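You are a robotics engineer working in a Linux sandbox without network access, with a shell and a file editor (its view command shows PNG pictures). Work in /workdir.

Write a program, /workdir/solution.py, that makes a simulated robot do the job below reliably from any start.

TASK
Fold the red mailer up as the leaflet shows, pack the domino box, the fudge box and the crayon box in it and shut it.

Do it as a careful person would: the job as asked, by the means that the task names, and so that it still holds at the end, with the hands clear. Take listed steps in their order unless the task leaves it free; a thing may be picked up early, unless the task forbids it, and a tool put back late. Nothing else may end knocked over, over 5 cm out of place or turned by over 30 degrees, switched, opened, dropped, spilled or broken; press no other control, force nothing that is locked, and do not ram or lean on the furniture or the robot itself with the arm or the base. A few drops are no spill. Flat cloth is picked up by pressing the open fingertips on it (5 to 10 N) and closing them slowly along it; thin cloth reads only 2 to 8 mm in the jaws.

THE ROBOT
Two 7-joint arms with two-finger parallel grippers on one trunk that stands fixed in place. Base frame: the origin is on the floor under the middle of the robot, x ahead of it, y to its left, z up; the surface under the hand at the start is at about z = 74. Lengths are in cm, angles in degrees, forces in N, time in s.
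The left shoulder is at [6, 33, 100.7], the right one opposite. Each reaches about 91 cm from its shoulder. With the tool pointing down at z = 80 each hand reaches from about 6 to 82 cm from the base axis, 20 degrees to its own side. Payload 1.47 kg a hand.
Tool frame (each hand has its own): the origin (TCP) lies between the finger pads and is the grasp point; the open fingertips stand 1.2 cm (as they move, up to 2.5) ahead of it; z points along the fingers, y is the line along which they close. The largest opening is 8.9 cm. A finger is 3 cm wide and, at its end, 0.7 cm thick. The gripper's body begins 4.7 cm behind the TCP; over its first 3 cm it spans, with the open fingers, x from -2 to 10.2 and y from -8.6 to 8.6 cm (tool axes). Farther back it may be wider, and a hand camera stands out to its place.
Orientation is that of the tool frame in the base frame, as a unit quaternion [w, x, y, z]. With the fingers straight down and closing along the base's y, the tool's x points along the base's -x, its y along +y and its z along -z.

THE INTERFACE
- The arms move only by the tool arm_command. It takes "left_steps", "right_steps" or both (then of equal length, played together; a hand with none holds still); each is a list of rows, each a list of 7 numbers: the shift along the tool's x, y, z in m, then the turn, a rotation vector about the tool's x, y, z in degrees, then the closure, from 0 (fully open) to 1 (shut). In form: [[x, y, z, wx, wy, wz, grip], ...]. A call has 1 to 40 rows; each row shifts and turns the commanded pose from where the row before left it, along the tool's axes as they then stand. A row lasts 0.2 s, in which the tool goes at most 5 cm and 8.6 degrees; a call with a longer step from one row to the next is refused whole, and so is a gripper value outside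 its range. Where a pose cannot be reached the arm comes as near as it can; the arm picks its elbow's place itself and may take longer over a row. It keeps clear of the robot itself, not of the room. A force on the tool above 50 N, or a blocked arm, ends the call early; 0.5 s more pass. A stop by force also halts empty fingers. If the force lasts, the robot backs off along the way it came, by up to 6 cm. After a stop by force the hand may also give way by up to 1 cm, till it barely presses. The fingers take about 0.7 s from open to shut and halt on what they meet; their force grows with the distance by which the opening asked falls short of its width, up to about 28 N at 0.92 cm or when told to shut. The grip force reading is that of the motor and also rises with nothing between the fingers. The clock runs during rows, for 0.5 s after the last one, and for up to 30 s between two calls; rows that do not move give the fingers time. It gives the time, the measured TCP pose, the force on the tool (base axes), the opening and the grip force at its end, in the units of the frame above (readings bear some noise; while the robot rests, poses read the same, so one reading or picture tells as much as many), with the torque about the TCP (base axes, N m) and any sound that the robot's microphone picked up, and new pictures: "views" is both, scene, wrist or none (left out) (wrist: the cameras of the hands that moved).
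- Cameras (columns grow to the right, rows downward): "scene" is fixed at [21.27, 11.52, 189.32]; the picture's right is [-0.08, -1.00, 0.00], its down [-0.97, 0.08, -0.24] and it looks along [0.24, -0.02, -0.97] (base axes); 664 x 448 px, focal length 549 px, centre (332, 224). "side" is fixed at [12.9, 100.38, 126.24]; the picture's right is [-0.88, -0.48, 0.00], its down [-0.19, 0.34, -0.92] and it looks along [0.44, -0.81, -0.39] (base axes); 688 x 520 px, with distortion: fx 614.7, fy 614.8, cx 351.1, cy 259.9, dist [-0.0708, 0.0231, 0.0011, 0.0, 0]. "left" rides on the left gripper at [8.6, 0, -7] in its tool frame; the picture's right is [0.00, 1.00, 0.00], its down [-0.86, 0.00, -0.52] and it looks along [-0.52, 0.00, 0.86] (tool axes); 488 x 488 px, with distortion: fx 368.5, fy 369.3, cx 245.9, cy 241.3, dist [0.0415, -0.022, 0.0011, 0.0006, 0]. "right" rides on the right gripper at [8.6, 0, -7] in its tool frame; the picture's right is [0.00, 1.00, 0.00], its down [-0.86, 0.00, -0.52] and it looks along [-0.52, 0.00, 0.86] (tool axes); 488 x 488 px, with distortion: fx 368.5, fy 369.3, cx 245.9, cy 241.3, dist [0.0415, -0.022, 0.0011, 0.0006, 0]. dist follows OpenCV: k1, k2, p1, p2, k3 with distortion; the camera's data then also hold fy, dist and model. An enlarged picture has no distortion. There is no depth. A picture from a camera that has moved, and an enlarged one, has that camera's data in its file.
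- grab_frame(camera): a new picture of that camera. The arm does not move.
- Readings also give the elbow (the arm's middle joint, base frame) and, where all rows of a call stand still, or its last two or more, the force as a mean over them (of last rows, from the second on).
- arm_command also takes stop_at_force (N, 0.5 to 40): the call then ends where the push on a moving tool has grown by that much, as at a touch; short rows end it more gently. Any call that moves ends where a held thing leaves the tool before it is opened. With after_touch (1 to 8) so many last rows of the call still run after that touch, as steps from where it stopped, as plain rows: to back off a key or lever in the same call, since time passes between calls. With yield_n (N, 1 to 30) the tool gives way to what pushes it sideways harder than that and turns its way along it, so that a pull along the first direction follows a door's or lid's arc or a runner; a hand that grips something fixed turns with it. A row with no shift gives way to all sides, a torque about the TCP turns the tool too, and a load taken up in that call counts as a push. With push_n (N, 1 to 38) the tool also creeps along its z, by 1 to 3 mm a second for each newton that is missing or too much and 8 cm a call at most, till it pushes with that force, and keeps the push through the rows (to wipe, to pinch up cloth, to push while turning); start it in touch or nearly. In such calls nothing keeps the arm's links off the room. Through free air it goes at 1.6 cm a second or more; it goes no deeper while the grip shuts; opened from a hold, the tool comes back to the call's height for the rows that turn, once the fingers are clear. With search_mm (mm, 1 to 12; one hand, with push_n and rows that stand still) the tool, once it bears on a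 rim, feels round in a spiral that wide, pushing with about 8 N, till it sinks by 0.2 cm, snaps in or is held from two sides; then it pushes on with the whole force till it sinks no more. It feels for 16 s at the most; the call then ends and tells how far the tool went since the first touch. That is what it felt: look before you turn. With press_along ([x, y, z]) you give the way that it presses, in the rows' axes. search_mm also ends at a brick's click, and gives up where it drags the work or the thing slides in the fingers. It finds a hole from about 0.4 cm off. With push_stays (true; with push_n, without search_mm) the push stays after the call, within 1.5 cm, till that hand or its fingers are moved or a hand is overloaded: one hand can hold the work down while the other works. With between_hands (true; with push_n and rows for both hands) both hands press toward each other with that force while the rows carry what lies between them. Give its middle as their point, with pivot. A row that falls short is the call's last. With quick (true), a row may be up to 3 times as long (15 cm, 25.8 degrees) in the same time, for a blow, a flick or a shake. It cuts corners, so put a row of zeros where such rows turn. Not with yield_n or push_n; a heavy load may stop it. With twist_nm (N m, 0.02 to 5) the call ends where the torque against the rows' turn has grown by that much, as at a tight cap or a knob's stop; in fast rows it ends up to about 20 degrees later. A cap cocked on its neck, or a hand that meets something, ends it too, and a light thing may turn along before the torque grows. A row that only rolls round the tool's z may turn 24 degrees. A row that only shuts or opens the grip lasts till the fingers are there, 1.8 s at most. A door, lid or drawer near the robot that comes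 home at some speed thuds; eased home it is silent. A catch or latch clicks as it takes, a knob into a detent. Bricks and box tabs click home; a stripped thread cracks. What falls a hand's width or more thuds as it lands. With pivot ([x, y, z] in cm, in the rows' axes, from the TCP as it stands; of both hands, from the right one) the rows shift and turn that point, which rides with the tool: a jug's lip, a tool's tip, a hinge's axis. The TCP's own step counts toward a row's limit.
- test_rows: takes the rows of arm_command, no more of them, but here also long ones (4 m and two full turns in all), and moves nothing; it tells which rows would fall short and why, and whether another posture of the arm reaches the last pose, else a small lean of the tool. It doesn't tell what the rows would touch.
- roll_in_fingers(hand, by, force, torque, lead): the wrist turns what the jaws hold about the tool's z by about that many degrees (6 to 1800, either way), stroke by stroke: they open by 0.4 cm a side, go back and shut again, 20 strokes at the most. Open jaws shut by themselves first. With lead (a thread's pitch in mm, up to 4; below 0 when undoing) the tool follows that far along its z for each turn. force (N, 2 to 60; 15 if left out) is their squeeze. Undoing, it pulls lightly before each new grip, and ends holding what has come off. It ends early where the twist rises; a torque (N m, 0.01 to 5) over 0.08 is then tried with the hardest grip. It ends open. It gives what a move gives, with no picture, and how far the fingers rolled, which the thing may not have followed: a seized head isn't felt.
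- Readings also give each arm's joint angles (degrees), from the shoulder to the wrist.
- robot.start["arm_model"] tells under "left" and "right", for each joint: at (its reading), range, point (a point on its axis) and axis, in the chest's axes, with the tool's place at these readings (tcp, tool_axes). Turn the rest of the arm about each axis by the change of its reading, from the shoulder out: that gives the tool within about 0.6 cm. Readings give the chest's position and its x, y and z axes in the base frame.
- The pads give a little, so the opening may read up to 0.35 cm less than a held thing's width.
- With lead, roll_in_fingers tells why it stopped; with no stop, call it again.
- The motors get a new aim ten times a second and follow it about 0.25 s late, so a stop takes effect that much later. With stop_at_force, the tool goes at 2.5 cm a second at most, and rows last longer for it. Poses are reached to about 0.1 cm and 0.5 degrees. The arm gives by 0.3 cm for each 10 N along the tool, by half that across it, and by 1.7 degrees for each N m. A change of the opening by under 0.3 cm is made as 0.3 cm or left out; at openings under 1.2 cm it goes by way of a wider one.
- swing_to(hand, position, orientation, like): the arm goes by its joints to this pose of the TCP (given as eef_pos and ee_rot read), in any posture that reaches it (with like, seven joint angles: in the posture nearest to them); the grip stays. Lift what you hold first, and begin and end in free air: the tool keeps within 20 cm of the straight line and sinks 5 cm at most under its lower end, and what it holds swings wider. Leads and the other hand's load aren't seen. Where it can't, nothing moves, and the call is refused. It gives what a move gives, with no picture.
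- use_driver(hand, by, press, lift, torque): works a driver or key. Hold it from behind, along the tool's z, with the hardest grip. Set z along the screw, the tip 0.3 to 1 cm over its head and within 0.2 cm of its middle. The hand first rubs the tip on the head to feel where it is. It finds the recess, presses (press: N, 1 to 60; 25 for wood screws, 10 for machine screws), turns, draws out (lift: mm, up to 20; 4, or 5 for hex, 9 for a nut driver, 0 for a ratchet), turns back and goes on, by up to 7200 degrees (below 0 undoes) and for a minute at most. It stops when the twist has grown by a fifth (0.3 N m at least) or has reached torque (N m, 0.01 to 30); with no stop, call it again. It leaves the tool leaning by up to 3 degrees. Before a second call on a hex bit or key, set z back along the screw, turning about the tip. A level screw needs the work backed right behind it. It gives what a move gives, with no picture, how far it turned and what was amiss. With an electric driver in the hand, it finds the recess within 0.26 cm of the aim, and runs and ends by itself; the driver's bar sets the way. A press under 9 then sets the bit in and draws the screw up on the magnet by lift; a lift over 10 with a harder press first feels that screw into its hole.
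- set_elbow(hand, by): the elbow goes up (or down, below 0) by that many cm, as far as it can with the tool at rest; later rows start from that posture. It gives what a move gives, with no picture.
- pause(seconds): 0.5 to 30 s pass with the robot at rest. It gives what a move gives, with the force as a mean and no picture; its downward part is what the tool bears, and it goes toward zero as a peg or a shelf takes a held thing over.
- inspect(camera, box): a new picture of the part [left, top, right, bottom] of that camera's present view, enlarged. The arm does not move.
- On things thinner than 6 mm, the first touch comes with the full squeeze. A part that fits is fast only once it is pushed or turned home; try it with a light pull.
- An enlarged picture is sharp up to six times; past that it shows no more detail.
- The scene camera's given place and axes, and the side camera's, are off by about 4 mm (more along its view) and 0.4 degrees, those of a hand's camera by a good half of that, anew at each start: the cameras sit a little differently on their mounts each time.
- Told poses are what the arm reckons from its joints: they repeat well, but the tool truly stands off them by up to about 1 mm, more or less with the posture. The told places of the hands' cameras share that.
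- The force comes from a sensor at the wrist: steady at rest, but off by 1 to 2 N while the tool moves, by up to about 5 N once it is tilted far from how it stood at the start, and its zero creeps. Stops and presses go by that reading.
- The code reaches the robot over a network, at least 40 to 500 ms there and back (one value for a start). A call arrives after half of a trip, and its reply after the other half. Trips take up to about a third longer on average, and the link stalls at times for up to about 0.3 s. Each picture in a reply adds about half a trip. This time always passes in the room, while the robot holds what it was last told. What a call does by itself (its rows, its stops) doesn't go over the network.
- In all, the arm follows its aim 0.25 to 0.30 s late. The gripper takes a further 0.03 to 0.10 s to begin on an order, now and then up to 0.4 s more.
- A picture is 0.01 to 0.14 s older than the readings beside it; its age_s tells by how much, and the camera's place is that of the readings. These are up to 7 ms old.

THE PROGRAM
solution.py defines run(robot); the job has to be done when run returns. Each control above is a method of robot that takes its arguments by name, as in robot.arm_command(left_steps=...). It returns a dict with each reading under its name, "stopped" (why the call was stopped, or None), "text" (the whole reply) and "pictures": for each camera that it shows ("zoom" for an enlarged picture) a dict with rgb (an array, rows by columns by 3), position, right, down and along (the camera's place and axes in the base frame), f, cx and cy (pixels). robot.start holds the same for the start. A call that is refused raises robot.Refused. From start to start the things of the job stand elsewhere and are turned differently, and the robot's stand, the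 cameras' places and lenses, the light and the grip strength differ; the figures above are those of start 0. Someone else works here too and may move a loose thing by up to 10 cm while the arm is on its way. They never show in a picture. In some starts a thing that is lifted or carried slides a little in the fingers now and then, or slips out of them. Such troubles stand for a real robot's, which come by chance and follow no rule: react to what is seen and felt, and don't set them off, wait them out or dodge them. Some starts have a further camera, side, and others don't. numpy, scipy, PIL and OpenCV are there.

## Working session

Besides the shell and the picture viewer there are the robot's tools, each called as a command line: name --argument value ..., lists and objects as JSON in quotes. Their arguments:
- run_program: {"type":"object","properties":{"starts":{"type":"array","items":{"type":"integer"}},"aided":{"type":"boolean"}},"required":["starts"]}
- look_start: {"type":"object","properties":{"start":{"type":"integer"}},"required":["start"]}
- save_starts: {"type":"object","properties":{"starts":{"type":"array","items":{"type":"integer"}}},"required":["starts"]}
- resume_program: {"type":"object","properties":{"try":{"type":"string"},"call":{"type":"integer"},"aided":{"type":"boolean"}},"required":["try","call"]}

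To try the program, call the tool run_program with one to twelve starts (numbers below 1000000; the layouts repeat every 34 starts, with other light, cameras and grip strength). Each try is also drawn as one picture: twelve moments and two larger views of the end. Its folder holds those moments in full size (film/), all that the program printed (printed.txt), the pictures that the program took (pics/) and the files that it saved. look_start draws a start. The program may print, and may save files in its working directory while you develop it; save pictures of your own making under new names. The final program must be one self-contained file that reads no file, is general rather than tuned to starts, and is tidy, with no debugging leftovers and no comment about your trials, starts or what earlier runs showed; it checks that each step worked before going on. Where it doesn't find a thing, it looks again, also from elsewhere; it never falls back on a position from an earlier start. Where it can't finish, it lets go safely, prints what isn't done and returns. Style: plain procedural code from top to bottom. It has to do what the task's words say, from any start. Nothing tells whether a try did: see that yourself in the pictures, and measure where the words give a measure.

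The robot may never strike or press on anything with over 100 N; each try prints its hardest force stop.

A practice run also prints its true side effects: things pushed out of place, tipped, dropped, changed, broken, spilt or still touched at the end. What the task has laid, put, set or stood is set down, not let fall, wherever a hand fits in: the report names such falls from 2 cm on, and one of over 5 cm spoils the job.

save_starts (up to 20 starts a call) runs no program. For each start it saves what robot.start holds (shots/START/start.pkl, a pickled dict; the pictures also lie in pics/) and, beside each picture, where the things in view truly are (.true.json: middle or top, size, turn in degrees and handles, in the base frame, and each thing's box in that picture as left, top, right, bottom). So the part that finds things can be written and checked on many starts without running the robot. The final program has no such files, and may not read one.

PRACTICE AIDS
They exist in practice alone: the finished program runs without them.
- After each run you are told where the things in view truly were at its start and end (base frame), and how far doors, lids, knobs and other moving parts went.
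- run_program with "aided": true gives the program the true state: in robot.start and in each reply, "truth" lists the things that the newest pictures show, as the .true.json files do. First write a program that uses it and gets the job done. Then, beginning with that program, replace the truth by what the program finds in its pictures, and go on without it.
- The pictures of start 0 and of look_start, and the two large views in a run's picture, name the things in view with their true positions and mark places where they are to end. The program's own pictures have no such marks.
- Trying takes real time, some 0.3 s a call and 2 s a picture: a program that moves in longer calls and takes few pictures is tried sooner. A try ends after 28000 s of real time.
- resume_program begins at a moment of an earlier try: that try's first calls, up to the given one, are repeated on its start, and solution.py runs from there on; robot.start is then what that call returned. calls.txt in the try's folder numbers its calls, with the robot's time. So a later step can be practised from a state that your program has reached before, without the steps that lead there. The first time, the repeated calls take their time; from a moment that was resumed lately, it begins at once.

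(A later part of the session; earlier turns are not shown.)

View /workdir/tmp/m.png

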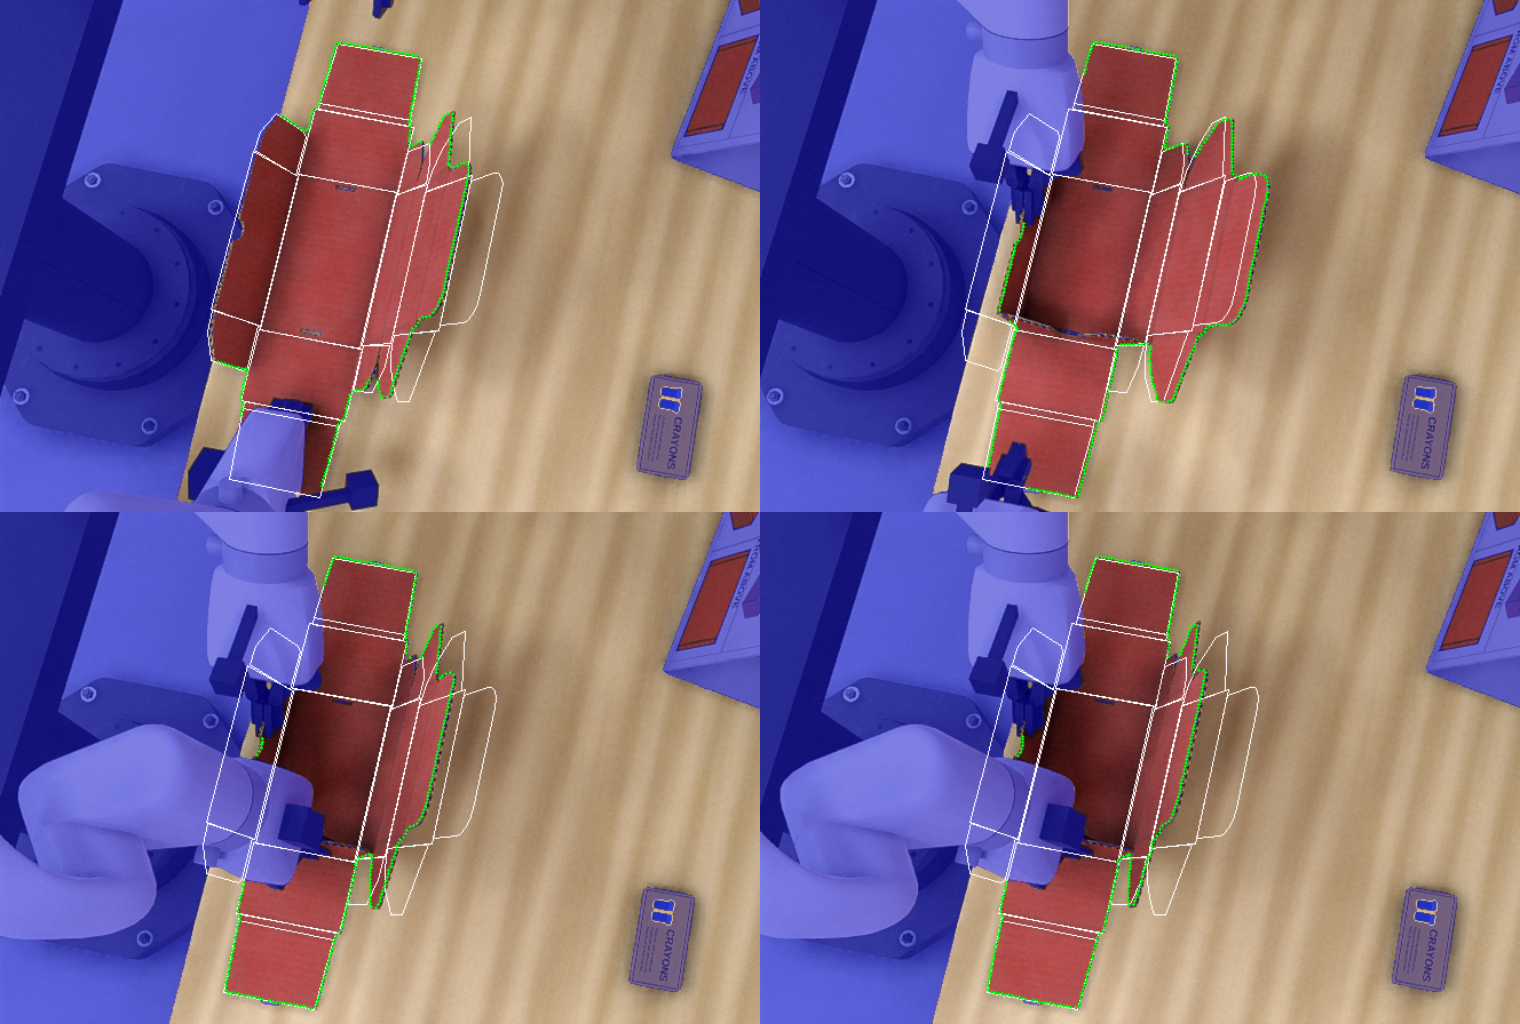

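```bash
cd /workdir; ls; ls src dev; wc -l src/*
```

```text
__pycache__
dev
pics
runs
shots
solution.py
src
start0
tmp
dev:
b.sh
build.sh
chk.py
e1.py
e2.py
e3.py
e4.py
e5_wings.py
e6_pack.py
geo.py
kin.py
lay.py
lib0.py
lib1.py
model.py
mont.py
off.py
outl.py
overview.py
ptest.py
rect.py
rep.py
steps.py
steps_aided_v1.py
suffix.py
sum.py
table.py
vtest.py

src:
1_model.py
2_motion.py
3_vision.py
4_boxes.py
5_blank.py
6_fold.py
7_run.py
  150 src/1_model.py
  183 src/2_motion.py
  292 src/3_vision.py
  101 src/4_boxes.py
   90 src/5_blank.py
  274 src/6_fold.py
  142 src/7_run.py
 1232 total
```

```bash
cd /workdir; cat src/1_model.py src/2_motion.py
```

```text
"""Fold the red mailer, pack the domino, fudge and crayon boxes in it and shut it.

Lengths are in cm, angles in degrees. A "place" is (x, y, yaw) of a frame on the table. The
mailer's frame lies under the middle of its floor, x to its right side, y toward its lid.
A hand's "pose" is (x, y, z, lean, pitch, roll, gap) of the point between its fingertips in the
frame job.place, mirrored for the left hand, so that x always counts toward the hand's own side.
Lean tips the gripper's body toward +x and pitch toward +y. The hand's camera is on the +y side
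at roll 0, on the -x side at 90 and on the -y side at 180.
"""
import itertools
import re
from types import SimpleNamespace

import cv2
import numpy as np
from scipy.optimize import least_squares
from scipy.spatial.transform import Rotation

LEFT, RIGHT = -1, 1
SIDE = {LEFT: "left", RIGHT: "right"}
POSE_FIELDS = ("x", "y", "z", "lean", "pitch", "roll", "gap")
TABLE_Z = 74.0
FULL_GAP = 8.88
FACING = -90.0  # yaw of the mailer with its front wall toward the robot
ROBOT_STAND_X = 18.0
BEST_WORK_PLACE = (47.0, 0.0)
OVERHANG = 2.4  # of the front wall beyond the table's edge, to get a finger under it
UPRIGHT_ELBOW = [-21, -14, -9, 123, -2, 70, -110]

# The table is mapped from above, MAP_SCALE pixels to the cm, rows along x, columns along y.
MAP_CORNER = np.array([5.0, -85.0])
MAP_SHAPE = (240, 350)
MAP_SCALE = 2

BOXES = {"domino box": (11.5, 5.2, "green"),
         "fudge box": (10.5, 4.4, "blue"),
         "crayon box": (9.5, 5.0, "yellow")}
BOX_HEIGHT = 1.6

# The mailer, measured to the middle of the card.
CARD = 0.3
HALF_WIDTH, HALF_DEPTH = 8.32, 5.15
FRONT_HEIGHT, LID_HINGE_Z, LID_LENGTH, SIDE_LENGTH = 7.28, 7.47, 9.95, 15.3
EAR = [(8, 5.45), (12.25, 5.45), (12.68, 5.87), (12.68, 10.65), (10.2, 12.1), (8.15, 12.2)]
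WING = [(7.2, 12.67), (8.2, 12.8), (9.24, 13.1), (10.2, 13.6), (11.3, 14.4), (12.54, 15.65),
        (13.55, 16.95), (13.55, 19.5), (7.2, 21.77)]
TUCK = [(6.72, 22.42), (6.7, 26.9), (6.55, 27.7), (6.12, 28.38), (5.4, 28.9), (4.4, 29.1)]

job = SimpleNamespace()


# ---------------------------------------------------------------- geometry

def cos(angle):
    return np.cos(np.radians(angle))


def sin(angle):
    return np.sin(np.radians(angle))


def bearing(vector):
    return np.degrees(np.arctan2(vector[1], vector[0]))


def wrapped(angle, near=0.0):
    """The same angle, within half a turn of `near`."""
    return near + (angle - near + 180) % 360 - 180


def yaw_matrix(yaw):
    return np.array([[cos(yaw), -sin(yaw), 0], [sin(yaw), cos(yaw), 0], [0, 0, 1]])


def to_base(points, place):
    """Points of a frame on the table, with or without z, in the robot's base frame."""
    n = np.shape(points)[-1]
    return points @ yaw_matrix(place[2])[:n, :n].T + [place[0], place[1], TABLE_Z][:n]


def from_base(points, place):
    n = np.shape(points)[-1]
    return np.subtract(points, [place[0], place[1], TABLE_Z][:n]) @ yaw_matrix(place[2])[:n, :n]


def rectangle(x0, x1, y0, y1):
    return np.array([(x0, y0), (x1, y0), (x1, y1), (x0, y1)], float)


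def along_edges(polygon, step=2.0):
    corners = np.array(polygon, float)
    return np.vstack([np.linspace(a, b, int(np.linalg.norm(b - a) / step) + 1, endpoint=False)
                      for a, b in zip(corners, np.roll(corners, -1, axis=0))])


def prism(polygon, z0, z1):
    return np.array([(x, y, z) for z in (z0, z1) for x, y in polygon])


def mailer_panels():
    """name: (panel it hangs on, a point of the crease, the crease's axis, outline when flat)"""
    def symmetric(half):
        return half + [(-x, y) for x, y in reversed(half)]

    panels = {"floor": (None, (0, 0), (1, 0), symmetric([(8.32, -5.15), (8.32, 5.15)])),
              "front": ("floor", (0, -5.15), (-1, 0), symmetric([(8, -5.15), (8, -12.43)])),
              "back": ("floor", (0, 5.15), (1, 0), symmetric([(8, 5.15), (8, 12.47)])),
              "lid": ("back", (0, 12.47), (1, 0), symmetric([(7.2, 12.47), (7.2, 22.42)])),
              "tuck": ("lid", (0, 22.42), (1, 0), symmetric(TUCK))}
    for sign, side in SIDE.items():
        flaps = [("front ear", "front", [(x, -y) for x, y in EAR]),
                 ("back ear", "back", EAR),
                 ("wing", "lid", WING),
                 ("outer", "floor", rectangle(8.32, 15.62, -5.3, 5.3)),
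                 ("top", f"{side} outer", rectangle(15.62, 16.31, -4.9, 4.9)),
                 ("inner", f"{side} top",
                  [(16.31, -4.87), (23.33, -4.55), (23.33, 4.55), (16.31, 4.87)])]
        for name, parent, outline in flaps:
            panels[f"{side} {name}"] = (parent, (sign * outline[0][0], 0), (0, -sign),
                                        [(sign * x, y) for x, y in outline])
    return panels


PANELS = mailer_panels()
BLANK = [np.array(panel[3]) for panel in PANELS.values()]


def mailer_solids(place, folds):
    """The corners of every panel in the base frame, with the creases at the given angles."""
    frames = {None: (np.eye(3), np.array([0, 0, CARD / 2]))}
    solids = []
    for name, (parent, point, axis, outline) in PANELS.items():
        turn, shift = frames[parent]
        fold = cv2.Rodrigues(np.append(axis, 0) * np.radians(folds.get(name, 0)))[0]
        point = np.append(point, 0)
        turn, shift = frames[name] = turn @ fold, shift + turn @ (point - fold @ point)
        solids.append(to_base(prism(outline, -CARD / 2, CARD / 2) @ turn.T + shift, place))
    return solids


def box_outline(name, margin=0.0):
    half_length, half_width = BOXES[name][0] / 2 + margin, BOXES[name][1] / 2 + margin
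    return rectangle(-half_length, half_length, -half_width, half_width)


def require(condition, trouble):
    if not condition:
        raise RuntimeError(trouble)


# ---------------------------------------------------------------- moving the hands

def pose(x, y, z, lean=0, pitch=0, roll=90, gap=0):
    return np.array([x, y, z, lean, pitch, roll, gap], float)


def changed(old, **fields):
    return np.array([fields.get(name, value) for name, value in zip(POSE_FIELDS, old)], float)


def shifted(old, **fields):
    return old + [fields.get(name, 0) for name in POSE_FIELDS]


def mirrored(hand, own):
    return own * [hand, 1, 1, hand, 1, hand, 1]


def tool_axes(at):
    tilt = Rotation.from_euler("XYZ", [-at[4], at[3], at[5]], degrees=True).as_matrix()
    return tilt[:, [1, 0, 2]] * [1, 1, -1]


def tool_angles(axes, roll_near):
    """Lean, pitch and roll of a tool with these axes."""
    x, y, z = Rotation.from_matrix(axes[:, [1, 0, 2]] * [1, 1, -1]).as_euler("XYZ", degrees=True)
    return y, -x, wrapped(z, roll_near)


def tip_length(gap):
    """How far the fingertips stand ahead of the TCP: they swing on an arc as they close."""
    return 5.5 * sin(98.55 - 48.7 * gap / FULL_GAP) - 2.99


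def with_jaws(at, gap):
    """The pose that results when only the jaws move."""
    tips = at[:3] + tool_axes(at)[:, 2] * (tip_length(gap) - tip_length(at[6]))
    return pose(*tips, *at[3:6], gap)


def drawn_back(at, distance):
    """The pose with the fingers drawn back along their length."""
    return pose(*(at[:3] - distance * tool_axes(at)[:, 2]), *at[3:])


def tcp_of(hand, at, place):
    at = mirrored(hand, at)
    axes = yaw_matrix(place[2]) @ tool_axes(at)
    return to_base(at[:3], place) - axes[:, 2] * tip_length(at[6]), axes


def pose_of(hand, position, axes, gap):
    tips = from_base(position + axes[:, 2] * tip_length(gap), job.place)
    angles = tool_angles(yaw_matrix(-job.place[2]) @ axes, job.roll[hand] - job.place[2])
    return mirrored(hand, pose(*tips, *angles, gap))


def reading(hand, name):
    return job.reply[f"{SIDE[hand]}_{name}"]


def measured_tcp(hand):
    return (np.array(reading(hand, "eef_pos"), float),
            Rotation.from_quat(np.roll(reading(hand, "ee_rot"), -1)).as_matrix())


def measured(hand):
    return pose_of(hand, *measured_tcp(hand), reading(hand, "finger_gap"))


def aimed(hand):
    return pose_of(hand, *job.aim[hand], job.gap[hand])


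def shoulder(hand):
    return np.array([6.0, -33.0 * hand, 100.7])


def spare_reach(hand, at, place):
    """How much farther the arm could stretch with the hand at this pose."""
    position, axes = tcp_of(hand, at, place)
    arm = position - shoulder(hand)
    along = arm @ axes[:, 2]
    across = np.linalg.norm(arm - along * axes[:, 2])
    return 64.3 - np.hypot(along - 25.5, across - 7.6)


def row_to(hand, at, place):
    """The row of arm_command that takes the hand's aim to this pose."""
    (old_position, old_axes), (position, axes) = job.aim[hand], tcp_of(hand, at, place)
    job.aim[hand], job.gap[hand], job.roll[hand] = (position, axes), at[6], hand * at[5] + place[2]
    turn = Rotation.from_matrix(old_axes.T @ axes).as_rotvec(degrees=True)
    closure = np.clip(1 - at[6] / FULL_GAP, 0, 1)
    return np.r_[(position - old_position) @ old_axes / 100, turn, closure].tolist()


def move_hands(hands, stations, step=3.0, touch=None):
    """Go through stations of (place, a pose for each hand) in rows of at most `step` cm.

    With `touch` (N) the move ends where it meets that force, and then returns True.
    """
    path = [np.concatenate([job.place] + [aimed(hand) for hand in hands])]
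    for station in stations:
        goal = np.concatenate(station)
        frame, poses = (goal - path[-1])[:3], (goal - path[-1])[3:].reshape(-1, 7)
        way = (np.linalg.norm(poses[:, :3], axis=1).max() + np.linalg.norm(frame[:2])
               + 0.3 * abs(frame[2]))
        turn = np.abs(poses[:, 3:6]).sum(axis=1).max() + abs(frame[2])
        path.extend(np.linspace(path[-1], goal, int(max(way / step, turn / 8)) + 2)[1:])
    path = path[1:]
    options = {"stop_at_force": touch} if touch else {}
    restarts = 0
    while path:
        rows = {f"{SIDE[hand]}_steps": [row_to(hand, point[3 + 7 * i:10 + 7 * i], point[:3])
                                        for point in path[:40]] for i, hand in enumerate(hands)}
        job.reply = job.robot.arm_command(**rows, **options)
        text = job.reply["text"]
        job.clicks += len(re.findall(r"heard:.*click", text))
        cut = re.search(r"(?:stopped in|out of reach.*?) rows? (\d+)", text)
        done = int(cut.group(1)) if cut else min(40, len(path))
        last = path[done - 1]
        job.place = last[:3]
        if cut or job.reply["stopped"]:
            for i, hand in enumerate(hands):
                job.aim[hand], job.roll[hand] = measured_tcp(hand), hand * last[8 + 7 * i] + last[2]
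            if touch and "as much as was asked" in text:
                return True
            restarts += 1
            require("left the tool" in text and restarts < 4,
                    job.reply["stopped"] or "a pose is out of the arm's reach")
            done -= 1
        path = path[done:]
    return False


def move(hand, *poses, step=3.0, touch=None):
    return move_hands([hand], [(job.place, at) for at in poses], step, touch)


def nudge(hand, step=1.0, **fields):
    move(hand, shifted(aimed(hand), **fields), step=step)


def swing(hand, at, place, like):
    position, axes = tcp_of(hand, changed(at, gap=job.gap[hand]), place)
    job.reply = job.robot.swing_to(
        hand=SIDE[hand], position=position.tolist(), like=list(like),
        orientation=np.roll(Rotation.from_matrix(axes).as_quat(), 1).tolist())
    job.aim[hand], job.roll[hand] = (position, axes), hand * at[5] + place[2]


def settle(hand):
    """Rows are relative, so in free air take out whatever error they have gathered."""
    error = np.abs(measured(hand) - aimed(hand))
    if error[:3].max() > 0.15 or error[3:6].max() > 0.6:
        swing(hand, aimed(hand), job.place, reading(hand, "joint angles"))


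def travel(hand, *poses):
    """Move through free air."""
    move(hand, *poses)
    settle(hand)


def park(*hands):
    """Take free hands up and back beside the robot, out of the scene camera's way."""
    for hand in hands:
        if aimed(hand)[2] < 18:
            move(hand, changed(aimed(hand), z=18))
        swing(hand, pose(58, 0, 26), (24, 0, FACING), UPRIGHT_ELBOW)


def set_jaws(hand, gap):
    """Move the jaws alone and return the opening that they reach."""
    move(hand, with_jaws(aimed(hand), gap))
    return reading(hand, "finger_gap")


def let_go(hand, gap=3.0):
    set_jaws(hand, gap)
    travel(hand, drawn_back(aimed(hand), 9))
```

```bash
cd /workdir; cat src/3_vision.py src/4_boxes.py src/5_blank.py
```

```text
# ---------------------------------------------------------------- seeing

def project(picture, points):
    """Pixel positions of base frame points."""
    rays = points - np.array(picture["position"])
    depth = np.maximum(rays @ picture["along"], 1e-3)
    x, y = rays @ picture["right"] / depth, rays @ picture["down"] / depth
    if picture.get("dist") is not None:
        k1, k2, p1, p2, k3 = picture["dist"]
        x, y = np.clip(x, -1, 1), np.clip(y, -1, 1)
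        r2 = x * x + y * y
        radial = 1 + r2 * (k1 + r2 * (k2 + r2 * k3))
        x, y = (x * radial + 2 * p1 * x * y + p2 * (r2 + 2 * x * x),
                y * radial + 2 * p2 * x * y + p1 * (r2 + 2 * y * y))
    return np.stack([picture["cx"] + picture["f"] * x - 0.5,
                     picture["cy"] + picture.get("fy", picture["f"]) * y - 0.5], axis=-1)


def corrected(picture):
    return dict(picture, position=picture["position"] + job.scene_offset)


def scene_picture(around=None, radius=30):
    """The scene camera's whole view, or the part around a place, enlarged."""
    if around is None:
        job.scene = job.robot.grab_frame(camera="scene")["pictures"]["scene"]
        return corrected(job.scene)
    ring = [(radius * cos(angle), 6 + radius * sin(angle)) for angle in range(0, 360, 30)]
    pixels = project(job.scene, to_base(prism(ring, 0, 10), around))
    size = job.scene["rgb"].shape[1::-1]
    box = np.clip([pixels.min(axis=0), pixels.max(axis=0)], 0, size).astype(int).ravel().tolist()
    return corrected(job.robot.inspect(camera="scene", box=box)["pictures"]["zoom"])


def hand_picture(hand):
    return job.robot.grab_frame(camera=SIDE[hand])["pictures"][SIDE[hand]]


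def colour_masks(picture):
    """Sort the pixels by their colour relative to the table's wood, which cancels the light."""
    rgb = cv2.GaussianBlur(picture["rgb"].astype(np.float32), (0, 0), 0.9) + 4
    warm, gold = np.log(rgb[..., 0] / rgb[..., 1]), np.log(rgb[..., 1] / rgb[..., 2])
    wood = (warm > 0.05) & (warm < 0.42) & (gold > 0.14) & (gold < 0.6) & (rgb[..., 1] > 60)
    require(wood.sum() > 500, "the table is not in view")
    warm, gold = warm - np.median(warm[wood]), gold - np.median(gold[wood])
    wood_near = cv2.blur(np.float32(wood), (121, 121))
    light = rgb[..., 1] * (wood_near + 0.01) / (cv2.blur(rgb[..., 1] * wood, (121, 121))
                                                + 0.01 * np.median(rgb[..., 1][wood]))
    glare = (light > 1.22) & (rgb[..., 1] > 205)
    table = ((warm > -0.12) & (warm < 0.18) & (gold > -0.14) & (gold < 0.28)
             & (warm + gold > -0.21) & (light > 0.35) & ~glare)
    red = (warm > 0.27) & (gold < 0.15)
    return {"table": table, "red": red, "glare": glare,
            "green": (warm < -0.33) & (gold > -0.36),
            "blue": (gold < -0.55) & (warm < -0.3),
            "yellow": (gold > 0.28) & (warm < 0.2),
            "other": ~table & ~red & (light > 0.55)}


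def map_cells(points):
    """Row and column indices of the table map for base frame points."""
    cells = np.rint((points - MAP_CORNER) * MAP_SCALE).astype(int)
    return tuple(np.clip(cells[..., i], 0, MAP_SHAPE[i] - 1) for i in range(2))


def map_points():
    return np.moveaxis(np.indices(MAP_SHAPE), 0, -1) / MAP_SCALE + MAP_CORNER


def from_above(picture, masks, height=0.0):
    """The picture's masks as maps of the table."""
    points = np.dstack([map_points(), np.full(MAP_SHAPE, TABLE_Z + height)])
    pixels = project(picture, points).clip(-9, 9999).astype(np.float32)
    return {name: cv2.remap(mask.astype(np.float32), pixels, None, cv2.INTER_LINEAR)
            for name, mask in masks.items()}


def drawn(polygons, place, shape=MAP_SHAPE, corner=MAP_CORNER):
    """A map that is 1 where the polygons lie when their frame is at this place."""
    image = np.zeros(shape, np.float32)
    for polygon in polygons:
        cells = (to_base(polygon, place) - corner)[:, ::-1] * MAP_SCALE
        cv2.fillPoly(image, [np.rint(cells * 16).astype(np.int32)], 1, shift=4)
    return image


def stencil(polygons, yaw, radius):
    return drawn(polygons, (0, 0, yaw), (2 * radius * MAP_SCALE + 1,) * 2, -radius)


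def mean_under(image, kernel):
    return cv2.filter2D(image, -1, kernel / kernel.sum(), borderType=cv2.BORDER_CONSTANT)


def distance_from(mask):
    return cv2.distanceTransform(np.uint8(mask < 0.5), cv2.DIST_L2, 5) / MAP_SCALE


def best_place(scores, yaws):
    index, row, column = np.unravel_index(np.argmax(scores), np.shape(scores))
    return scores[index][row, column], np.append(map_points()[row, column], yaws[index])


def outline_pixels(thing, table):
    """Points of the mask's outline that have bare table just outside them."""
    smooth = cv2.GaussianBlur(thing.astype(np.float32), (0, 0), 1.5)
    contours = cv2.findContours(np.uint8(smooth > 0.5), cv2.RETR_LIST, cv2.CHAIN_APPROX_NONE)[0]
    points = np.vstack([c[::3, 0] for c in contours if len(c) > 40] + [np.zeros((0, 2), int)])
    outward = -np.stack(np.gradient(smooth)[::-1], axis=-1)[points[:, 1], points[:, 0]]
    outward /= np.linalg.norm(outward, axis=1, keepdims=True) + 1e-9
    keep = np.ones(len(points), bool)
    for distance, mask in ((-3, thing), (4, table), (7, table)):
        probe = np.rint(points + distance * outward).astype(int)
        probe = probe.clip(0, np.subtract(thing.shape[::-1], 1))
        keep &= mask[probe[:, 1], probe[:, 0]]
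    return (points + 0.5 * outward)[keep]


def outside_by(picture, pixels, solids):
    """How far each pixel lies outside the joint silhouette of some convex solids, in pixels."""
    distances = []
    for solid in solids:
        corners = project(picture, solid)
        hull = corners[cv2.convexHull(corners.astype(np.float32), returnPoints=False)[:, 0]]
        edges = np.roll(hull, -1, axis=0) - hull
        normals = edges[:, ::-1] * [1, -1] / (np.linalg.norm(edges, axis=1, keepdims=True) + 1e-9)
        normals = np.vstack([normals, np.eye(2), -np.eye(2)]).T
        distances.append((pixels @ normals - (hull @ normals).max(axis=0)).max(axis=1))
    return np.min(distances, axis=0)


def fit_outline(picture, pixels, solids_at, guess, leeway):
    """Adjust a model's values until its silhouette runs along the outline pixels.

    Returns the values, the length of outline that agrees with them and its share of the whole.
    """
    values = guess = np.array(guess, float)
    if len(pixels) < 10:
        return values, 0.0, 0.0
    depth = (np.append(guess[:2], TABLE_Z) - picture["position"]) @ picture["along"]
    pixel_size = depth / picture["f"]

    def misfit(trial):
        return np.append(outside_by(picture, pixels, solids_at(trial)) * pixel_size,
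                         0.1 * (trial - guess) / leeway)

    for tolerance in (0.8, 0.25, 0.1):
        values = least_squares(misfit, values, loss="cauchy", f_scale=tolerance, x_scale=leeway,
                               ftol=1e-3, max_nfev=15).x
    agrees = np.abs(misfit(values)[:len(pixels)]) < 0.35
    return values, agrees.sum() * 3 * pixel_size, agrees.mean()


def fit_mailer(picture, guess, *creases):
    """The mailer's place and its folds, with the springy ones measured; None if it isn't there."""
    creases = [name for name in ("back", "lid", "tuck", *creases) if name in job.folds]

    def folds_of(values):
        return {**job.folds, **dict(zip(creases, values[3:]))}

    def red_faces(values):
        return [min(np.split(solid, 2), key=lambda face: np.linalg.norm(face - picture["position"]))
                for solid in mailer_solids(values[:3], folds_of(values))]

    masks = colour_masks(picture)
    fitted, length, share = fit_outline(
        picture, outline_pixels(masks["red"], masks["table"]), red_faces,
        [*guess, *(job.folds[name] for name in creases)], np.array([1, 1, 4] + [20] * len(creases)))
    if length < 15 or share < 0.6:
        return None
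    return SimpleNamespace(place=fitted[:3], folds=folds_of(fitted))


def track_mailer(*creases):
    """Bring job.place and job.folds up to date; tell whether the mailer looks as it should."""
    seen = fit_mailer(scene_picture(job.place, 25), job.place, *creases)
    if seen:
        job.place, job.folds = seen.place, seen.folds
    return bool(seen)


def calibrate_scene_camera():
    """With the mailer held at job.place, take out the scene camera's mounting error."""
    seen = fit_mailer(scene_picture(job.place), job.place)
    if not seen or np.linalg.norm(seen.place[:2] - job.place[:2]) > 3:
        return False
    job.scene_offset = job.scene_offset + np.append(job.place[:2] - seen.place[:2], 0)
    return True


def find_mailer(picture):
    """Search the whole table for the mailer as it is folded now."""
    maps = from_above(picture, colour_masks(picture))
    plan = [cv2.convexHull(solid[:, :2].astype(np.float32))[:, 0]
            for solid in mailer_solids((0, 0, 0), job.folds)]
    yaws = np.arange(-270, 90, 6)
    scores = np.array([mean_under(maps["red"] - maps["table"], stencil(plan, yaw, 30))
                       for yaw in yaws])
    for _ in range(4):
        guess = best_place(scores, yaws)[1]
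        seen = fit_mailer(scene_picture(guess), guess)
        if seen:
            return seen.place
        scores[np.abs(wrapped(yaws - guess[2])) < 25] = -1
    return None


def find_boxes(picture, names):
    """The places of those of the named boxes that lie on the table in this picture."""
    masks = colour_masks(picture)
    maps = from_above(picture, masks, BOX_HEIGHT / 2)
    yaws = np.arange(0, 180, 10)
    scores = {}
    for name in names:
        colour = maps[BOXES[name][2]]
        rivals = sum(maps[box[2]] for box in BOXES.values()) - colour
        face = np.maximum(colour, np.maximum(0.75 * maps["glare"], 0.6 * maps["other"]) - rivals)
        ground = (maps["table"] + maps["red"] + rivals).clip(0, 1)
        scores[name] = []
        for yaw in yaws:
            inner, edge, outer = (stencil([box_outline(name, margin)], yaw, 9)
                                  for margin in (-0.3, 0.3, 1.5))
            on_table = mean_under(maps["table"], outer - edge) > 0.25
            scores[name].append(mean_under(face, inner) * mean_under(ground, outer - edge)
                                * on_table)
    found = {}
    vacant = np.ones(MAP_SHAPE)
    while scores:
        best = {name: best_place(np.array(score) * vacant, yaws) for name, score in scores.items()}
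        name = max(best, key=lambda candidate: best[candidate][0])
        score, guess = best[name]
        del scores[name]
        if score > 0.42:
            vacant *= 1 - drawn([box_outline(name, 1.5)], guess)
            found[name] = guess
    pixels = outline_pixels(~masks["table"] & ~masks["red"], masks["table"])
    return {name: fit_box(picture, pixels, name, guess) for name, guess in found.items()}


def fit_box(picture, pixels, name, guess):
    def solids_at(place):
        return [to_base(prism(box_outline(name), 0, BOX_HEIGHT), place)]

    near = outside_by(picture, pixels, [to_base(prism(box_outline(name, 1), 0, BOX_HEIGHT), guess)])
    place, length, _ = fit_outline(picture, pixels[near < 0], solids_at, guess, np.array([1, 1, 9]))
    return place if length > 12 else guess


def find_table_edge(table):
    """The x of the table's near edge, from the columns of the map where it can be seen."""
    solid = cv2.morphologyEx(table, cv2.MORPH_OPEN, np.ones((8, 4), np.uint8)) > 0.5
    solid &= np.abs(map_points()[..., 1]) < 45
    starts = np.sort(solid.argmax(axis=0)[solid.any(axis=0)]) / MAP_SCALE + MAP_CORNER[0]
    alike = np.abs(starts[:, None] - starts) < 1.1
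    straight = np.flatnonzero(alike.sum(axis=1) > 15 * MAP_SCALE)
    require(len(straight), "the table's edge is not in view")
    return starts[straight][starts[straight] < starts[straight[0]] + 2.1].mean() - 0.5 / MAP_SCALE


def search_with_hands(names):
    """Look for boxes with the hands' cameras, from high above the table."""
    found = {}
    for hand, side, ahead in itertools.product(SIDE, (45, 20), (35, 52)):
        if len(found) < len(names):
            swing(hand, pose(side, 0, 36, pitch=-15, roll=180 if side < 30 else 140),
                  (ahead, 0, FACING), UPRIGHT_ELBOW)
            found = {**find_boxes(hand_picture(hand), names), **found}
            park(hand)
    return found


def survey(names):
    """Look over the table with the hands parked: the mailer, the named boxes and free room."""
    for _ in range(3):
        picture = scene_picture()
        mailer = find_mailer(picture)
        if mailer is not None:
            break
    require(mailer is not None, "the mailer can't be found")
    boxes = find_boxes(picture, names)
    boxes.update(search_with_hands([name for name in names if name not in boxes]))
    table = from_above(picture, colour_masks(picture))["table"]
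    edge = find_table_edge(table)
    flat = drawn(BLANK, mailer) * (not job.folds) + sum(drawn([box_outline(name)], place)
                                                        for name, place in boxes.items())
    unknown = np.uint8((table < 0.5) & (distance_from(flat) > 1.2))
    unknown = cv2.morphologyEx(unknown, cv2.MORPH_OPEN, np.ones((7, 7), np.uint8))
    return SimpleNamespace(
        mailer=mailer, boxes=boxes, edge=edge, room=distance_from(unknown),
        clearance=distance_from(unknown * (map_points()[..., 0] > edge + 30)))


# ---------------------------------------------------------------- handling the boxes

def plan_grasp(name, boxes, hands=tuple(SIDE)):
    """The plainest grasp across a box's width that is in reach and clear of the other boxes."""
    width = BOXES[name][1]
    others = np.vstack([to_base(along_edges(box_outline(other), 0.5), place)
                        for other, place in boxes.items() if other != name] + [[[0, 0]]])
    best = None
    for lean, skew, pitch, offset, hand, flip in itertools.product(
            (0, 15, 25, 35, 45, 52), (0, -12, 12, -24, 24), (0, -6, 6), (0, -2.5, 2.5),
            hands, (0, 180)):
        yaw = wrapped(boxes[name][2] + flip + skew, FACING - 70 * hand)
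        wrist_turn = abs(yaw - FACING + 70 * hand)
        detour = lean / 10 + abs(skew) / 6 + abs(pitch) / 2 + abs(offset)
        cost = detour + wrist_turn / 200 + abs(boxes[name][1] + 33 * hand) / 60
        if wrist_turn > 115 or (best and cost > best.cost):
            continue
        place = np.append(to_base(np.array([offset, 0]), boxes[name]), yaw)
        z = 0.55 + 1.25 * sin(lean) + (width / 2 + 0.6) * abs(sin(pitch))
        grip = pose(0, 0, z, lean, pitch, 90, width)
        beside = np.abs(from_base(others, place))
        gap = min([8.5, *(2 * (beside[beside[:, 0] < 2.2 + lean / 30, 1] - 1.6))])
        reach = min(spare_reach(hand, drawn_back(grip, distance), place) for distance in (0, 22))
        cost += 3 * max(0, 2 - reach)
        if (reach > 0.4 and gap > (width + 3 * abs(sin(skew))) / cos(skew) + 1.2
                and (not best or cost < best.cost)):
            best = SimpleNamespace(name=name, hand=hand, place=place, grip=grip, cost=cost,
                                   opened=with_jaws(grip, gap), upright=detour == 0)
    return best


def holds(grasp):
    return abs(reading(grasp.hand, "finger_gap") - BOXES[grasp.name][1] + 0.1) < 0.45


def pick_up(grasp, boxes):
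    """Take a close look at a box and grip it. Returns the grasp made, or None if it failed."""
    name, hand = grasp.name, grasp.hand
    job.place = grasp.place
    travel(hand, drawn_back(grasp.opened, 22), drawn_back(grasp.opened, 10))
    seen = find_boxes(hand_picture(hand), [name])
    if seen and np.linalg.norm(seen[name][:2] - boxes[name][:2]) < 4:
        grasp = plan_grasp(name, {**boxes, **seen}, [hand])
        if grasp:
            job.place = grasp.place
            move(hand, drawn_back(grasp.opened, 5))
            if not move(hand, grasp.opened, step=0.5, touch=8):
                set_jaws(hand, BOXES[name][1] - 1.2)
                if holds(grasp):
                    return grasp
            let_go(hand, grasp.opened[6])
    park(hand)
    return None


def set_down(grasp, place):
    """Carry a held box to a place on the table, just above the other boxes, and let go of it."""
    hand = grasp.hand
    move(hand, changed(aimed(hand), z=max(aimed(hand)[2], grasp.grip[2] + 2.3)), step=1)
    move_hands([hand], [(place, aimed(hand))], step=2)
    if holds(grasp):
        move(hand, with_jaws(grasp.grip, job.gap[hand]), step=0.4, touch=6)
    let_go(hand, BOXES[grasp.name][1] + 1.5)
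    park(hand)


def free_spot(grasp, view, busy):
    """Where the hand can put a box so that it is out of the way and easy to take again."""
    points, hand = map_points(), grasp.hand
    others = sum((drawn([box_outline(name)], place) for name, place in view.boxes.items()
                  if name != grasp.name), np.zeros(MAP_SHAPE))
    blocked = np.float32((view.room < 2.5) | (distance_from(busy) < 1.5)
                         | (distance_from(others) < 5))
    stretch = np.linalg.norm(points - shoulder(hand)[:2], axis=-1)
    handy = (stretch > 30) & (stretch < 63) & (points[..., 1] * hand < -12)
    score = (np.minimum(view.room, 8) - 0.3 * np.linalg.norm(points - (50, -40 * hand), axis=-1)
             - 1e3 * ~handy)
    outline = box_outline(grasp.name) + [from_base(view.boxes[grasp.name][:2], grasp.place)[0], 0]
    yaws = [FACING - 90 * hand, FACING]
    value, spot = best_place([score - 1e4 * mean_under(blocked, stencil([outline], yaw, 10))
                              for yaw in yaws], yaws)
    require(value > -500, f"there is no room to put the {grasp.name} aside")
    return spot


def put_aside(names, view, busy):
    """Move the easiest of the named boxes to a free spot."""
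    grasps = [grasp for grasp in (plan_grasp(name, view.boxes) for name in names) if grasp]
    require(grasps, f"the {names[0]} is out of reach")
    grasp = min(grasps, key=lambda candidate: candidate.cost)
    free_spot(grasp, view, busy)
    grasp = pick_up(grasp, view.boxes)
    if grasp:
        set_down(grasp, free_spot(grasp, view, busy))


def work_area(place):
    """The part of the table over which the hands pass low while they fold the mailer."""
    return drawn([rectangle(-31, 31, -14, 13), rectangle(-29, 17, 13, 31)], place)


# ---------------------------------------------------------------- laying the blank ready

def plan_route(view):
    """The blank's way to the table's edge, turning where there is room, and where to fold it."""
    points = map_points()
    blocked = np.float32((view.clearance < 2.5) | (points[..., 0] < ROBOT_STAND_X))

    def nearest_free(shape, wish):
        cost = (np.linalg.norm(points - wish, axis=-1) + 1e4 * mean_under(blocked, shape)
                + 1e3 * (points[..., 0] < view.edge + 8))
        return points.reshape(-1, 2)[cost.argmin()]

    work_place = np.append(nearest_free(stencil(BLANK, FACING, 30), BEST_WORK_PLACE), FACING)
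    start = np.append(view.mailer[:2], wrapped(view.mailer[2], FACING))
    middle = np.array([0.0, 5.0])
    yaws = np.linspace(start[2], FACING, int(abs(start[2] - FACING) / 4) + 2)
    swept = np.max([stencil([panel - middle for panel in BLANK], yaw, 26) for yaw in yaws], axis=0)
    centre = nearest_free(swept, np.clip(to_base(middle, start), (0, -10), (52, 10)))
    turn = [np.append(centre - to_base(middle, (0, 0, yaw)), yaw) for yaw in yaws]
    end = (view.edge + HALF_DEPTH + FRONT_HEIGHT - OVERHANG, work_place[1], FACING)
    route = np.vstack([np.linspace(start, turn[0], 8), turn, np.linspace(turn[-1], end, 8)])
    return route, work_place


def plan_stroke(route):
    """The part of the route that one hold can cover, and the two fingers' poses for it.

    The fingers stand in opposite corners between an ear and a side flap. Those corners are
    alike after half a turn, which serves while the blank points away from the robot.
    """
    to_go = route[:, 2] - FACING
    if abs(to_go[0]) > 94:
        route = route[np.abs(to_go) > 84] - [0, 0, 180 * np.sign(to_go[0])]
    diagonal = -1 if route[:, 2].mean() > FACING else 1
    fingers = []
    for hand in SIDE:
        options = [pose(13.4, 6.9 * diagonal * hand, -0.15 - 0.6 * sin(lean), lean, roll=0)
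                   for lean in (0, -10, -20)]
        options = [at for at in options if all(
            spare_reach(hand, shifted(at, x=2, y=2 * diagonal * hand, z=6), place) > 1
            for place in route)]
        require(options, "the mailer is out of reach")
        fingers.append(options[0])
    return route, fingers


def slide_blank(route):
    """Push the blank along the route with two fingers. Tells whether it got to the end."""
    stroke, fingers = plan_stroke(route)

    def clear_by(out, up):
        return (job.place, *(shifted(at, x=out, y=out * np.sign(at[1]), z=up) for at in fingers))

    job.place = stroke[0]
    for hand, at in zip(SIDE, clear_by(2, 6)[1:]):
        travel(hand, at)
    seen = fit_mailer(scene_picture(route[0]), route[0])
    arrived = False
    if (seen and np.all(np.abs(seen.place - route[0]) < (0.7, 0.7, 3))
            and not move_hands(SIDE, [clear_by(2, 0)], step=0.3, touch=12)
            and all(measured(hand)[2] < 0.22 for hand in SIDE)):
        move_hands(SIDE, [clear_by(0, 0)], step=0.4)
        move_hands(SIDE, [(place, *fingers) for place in stroke], step=0.9)
        offset = job.scene_offset
        if len(stroke) == len(route) and calibrate_scene_camera():
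            edge_shift = [job.scene_offset[0] - offset[0], 0, 0]
            move_hands(SIDE, [(job.place + edge_shift, *fingers)], step=0.4)
            arrived = True
        move_hands(SIDE, [clear_by(1, 0.1)], step=0.5)
    move_hands(SIDE, [clear_by(2, 6)])
    return arrived


def lay_blank_ready():
    """Make room, then bring the flat blank to the table's edge with its front wall overhanging."""
    for _ in range(14):
        park(LEFT, RIGHT)
        view = survey(list(BOXES))
        route, job.work_place = plan_route(view)
        swept = distance_from(sum(drawn(BLANK, place) for place in route)) < 2
        busy = np.float32(swept) + work_area(job.work_place)
        in_the_way = [name for name, place in view.boxes.items()
                      if (drawn([box_outline(name)], place) * busy).any()]
        if in_the_way:
            put_aside(in_the_way, view, busy)
        elif slide_blank(route):
            return
    require(False, "the blank doesn't get to the table's edge")
```

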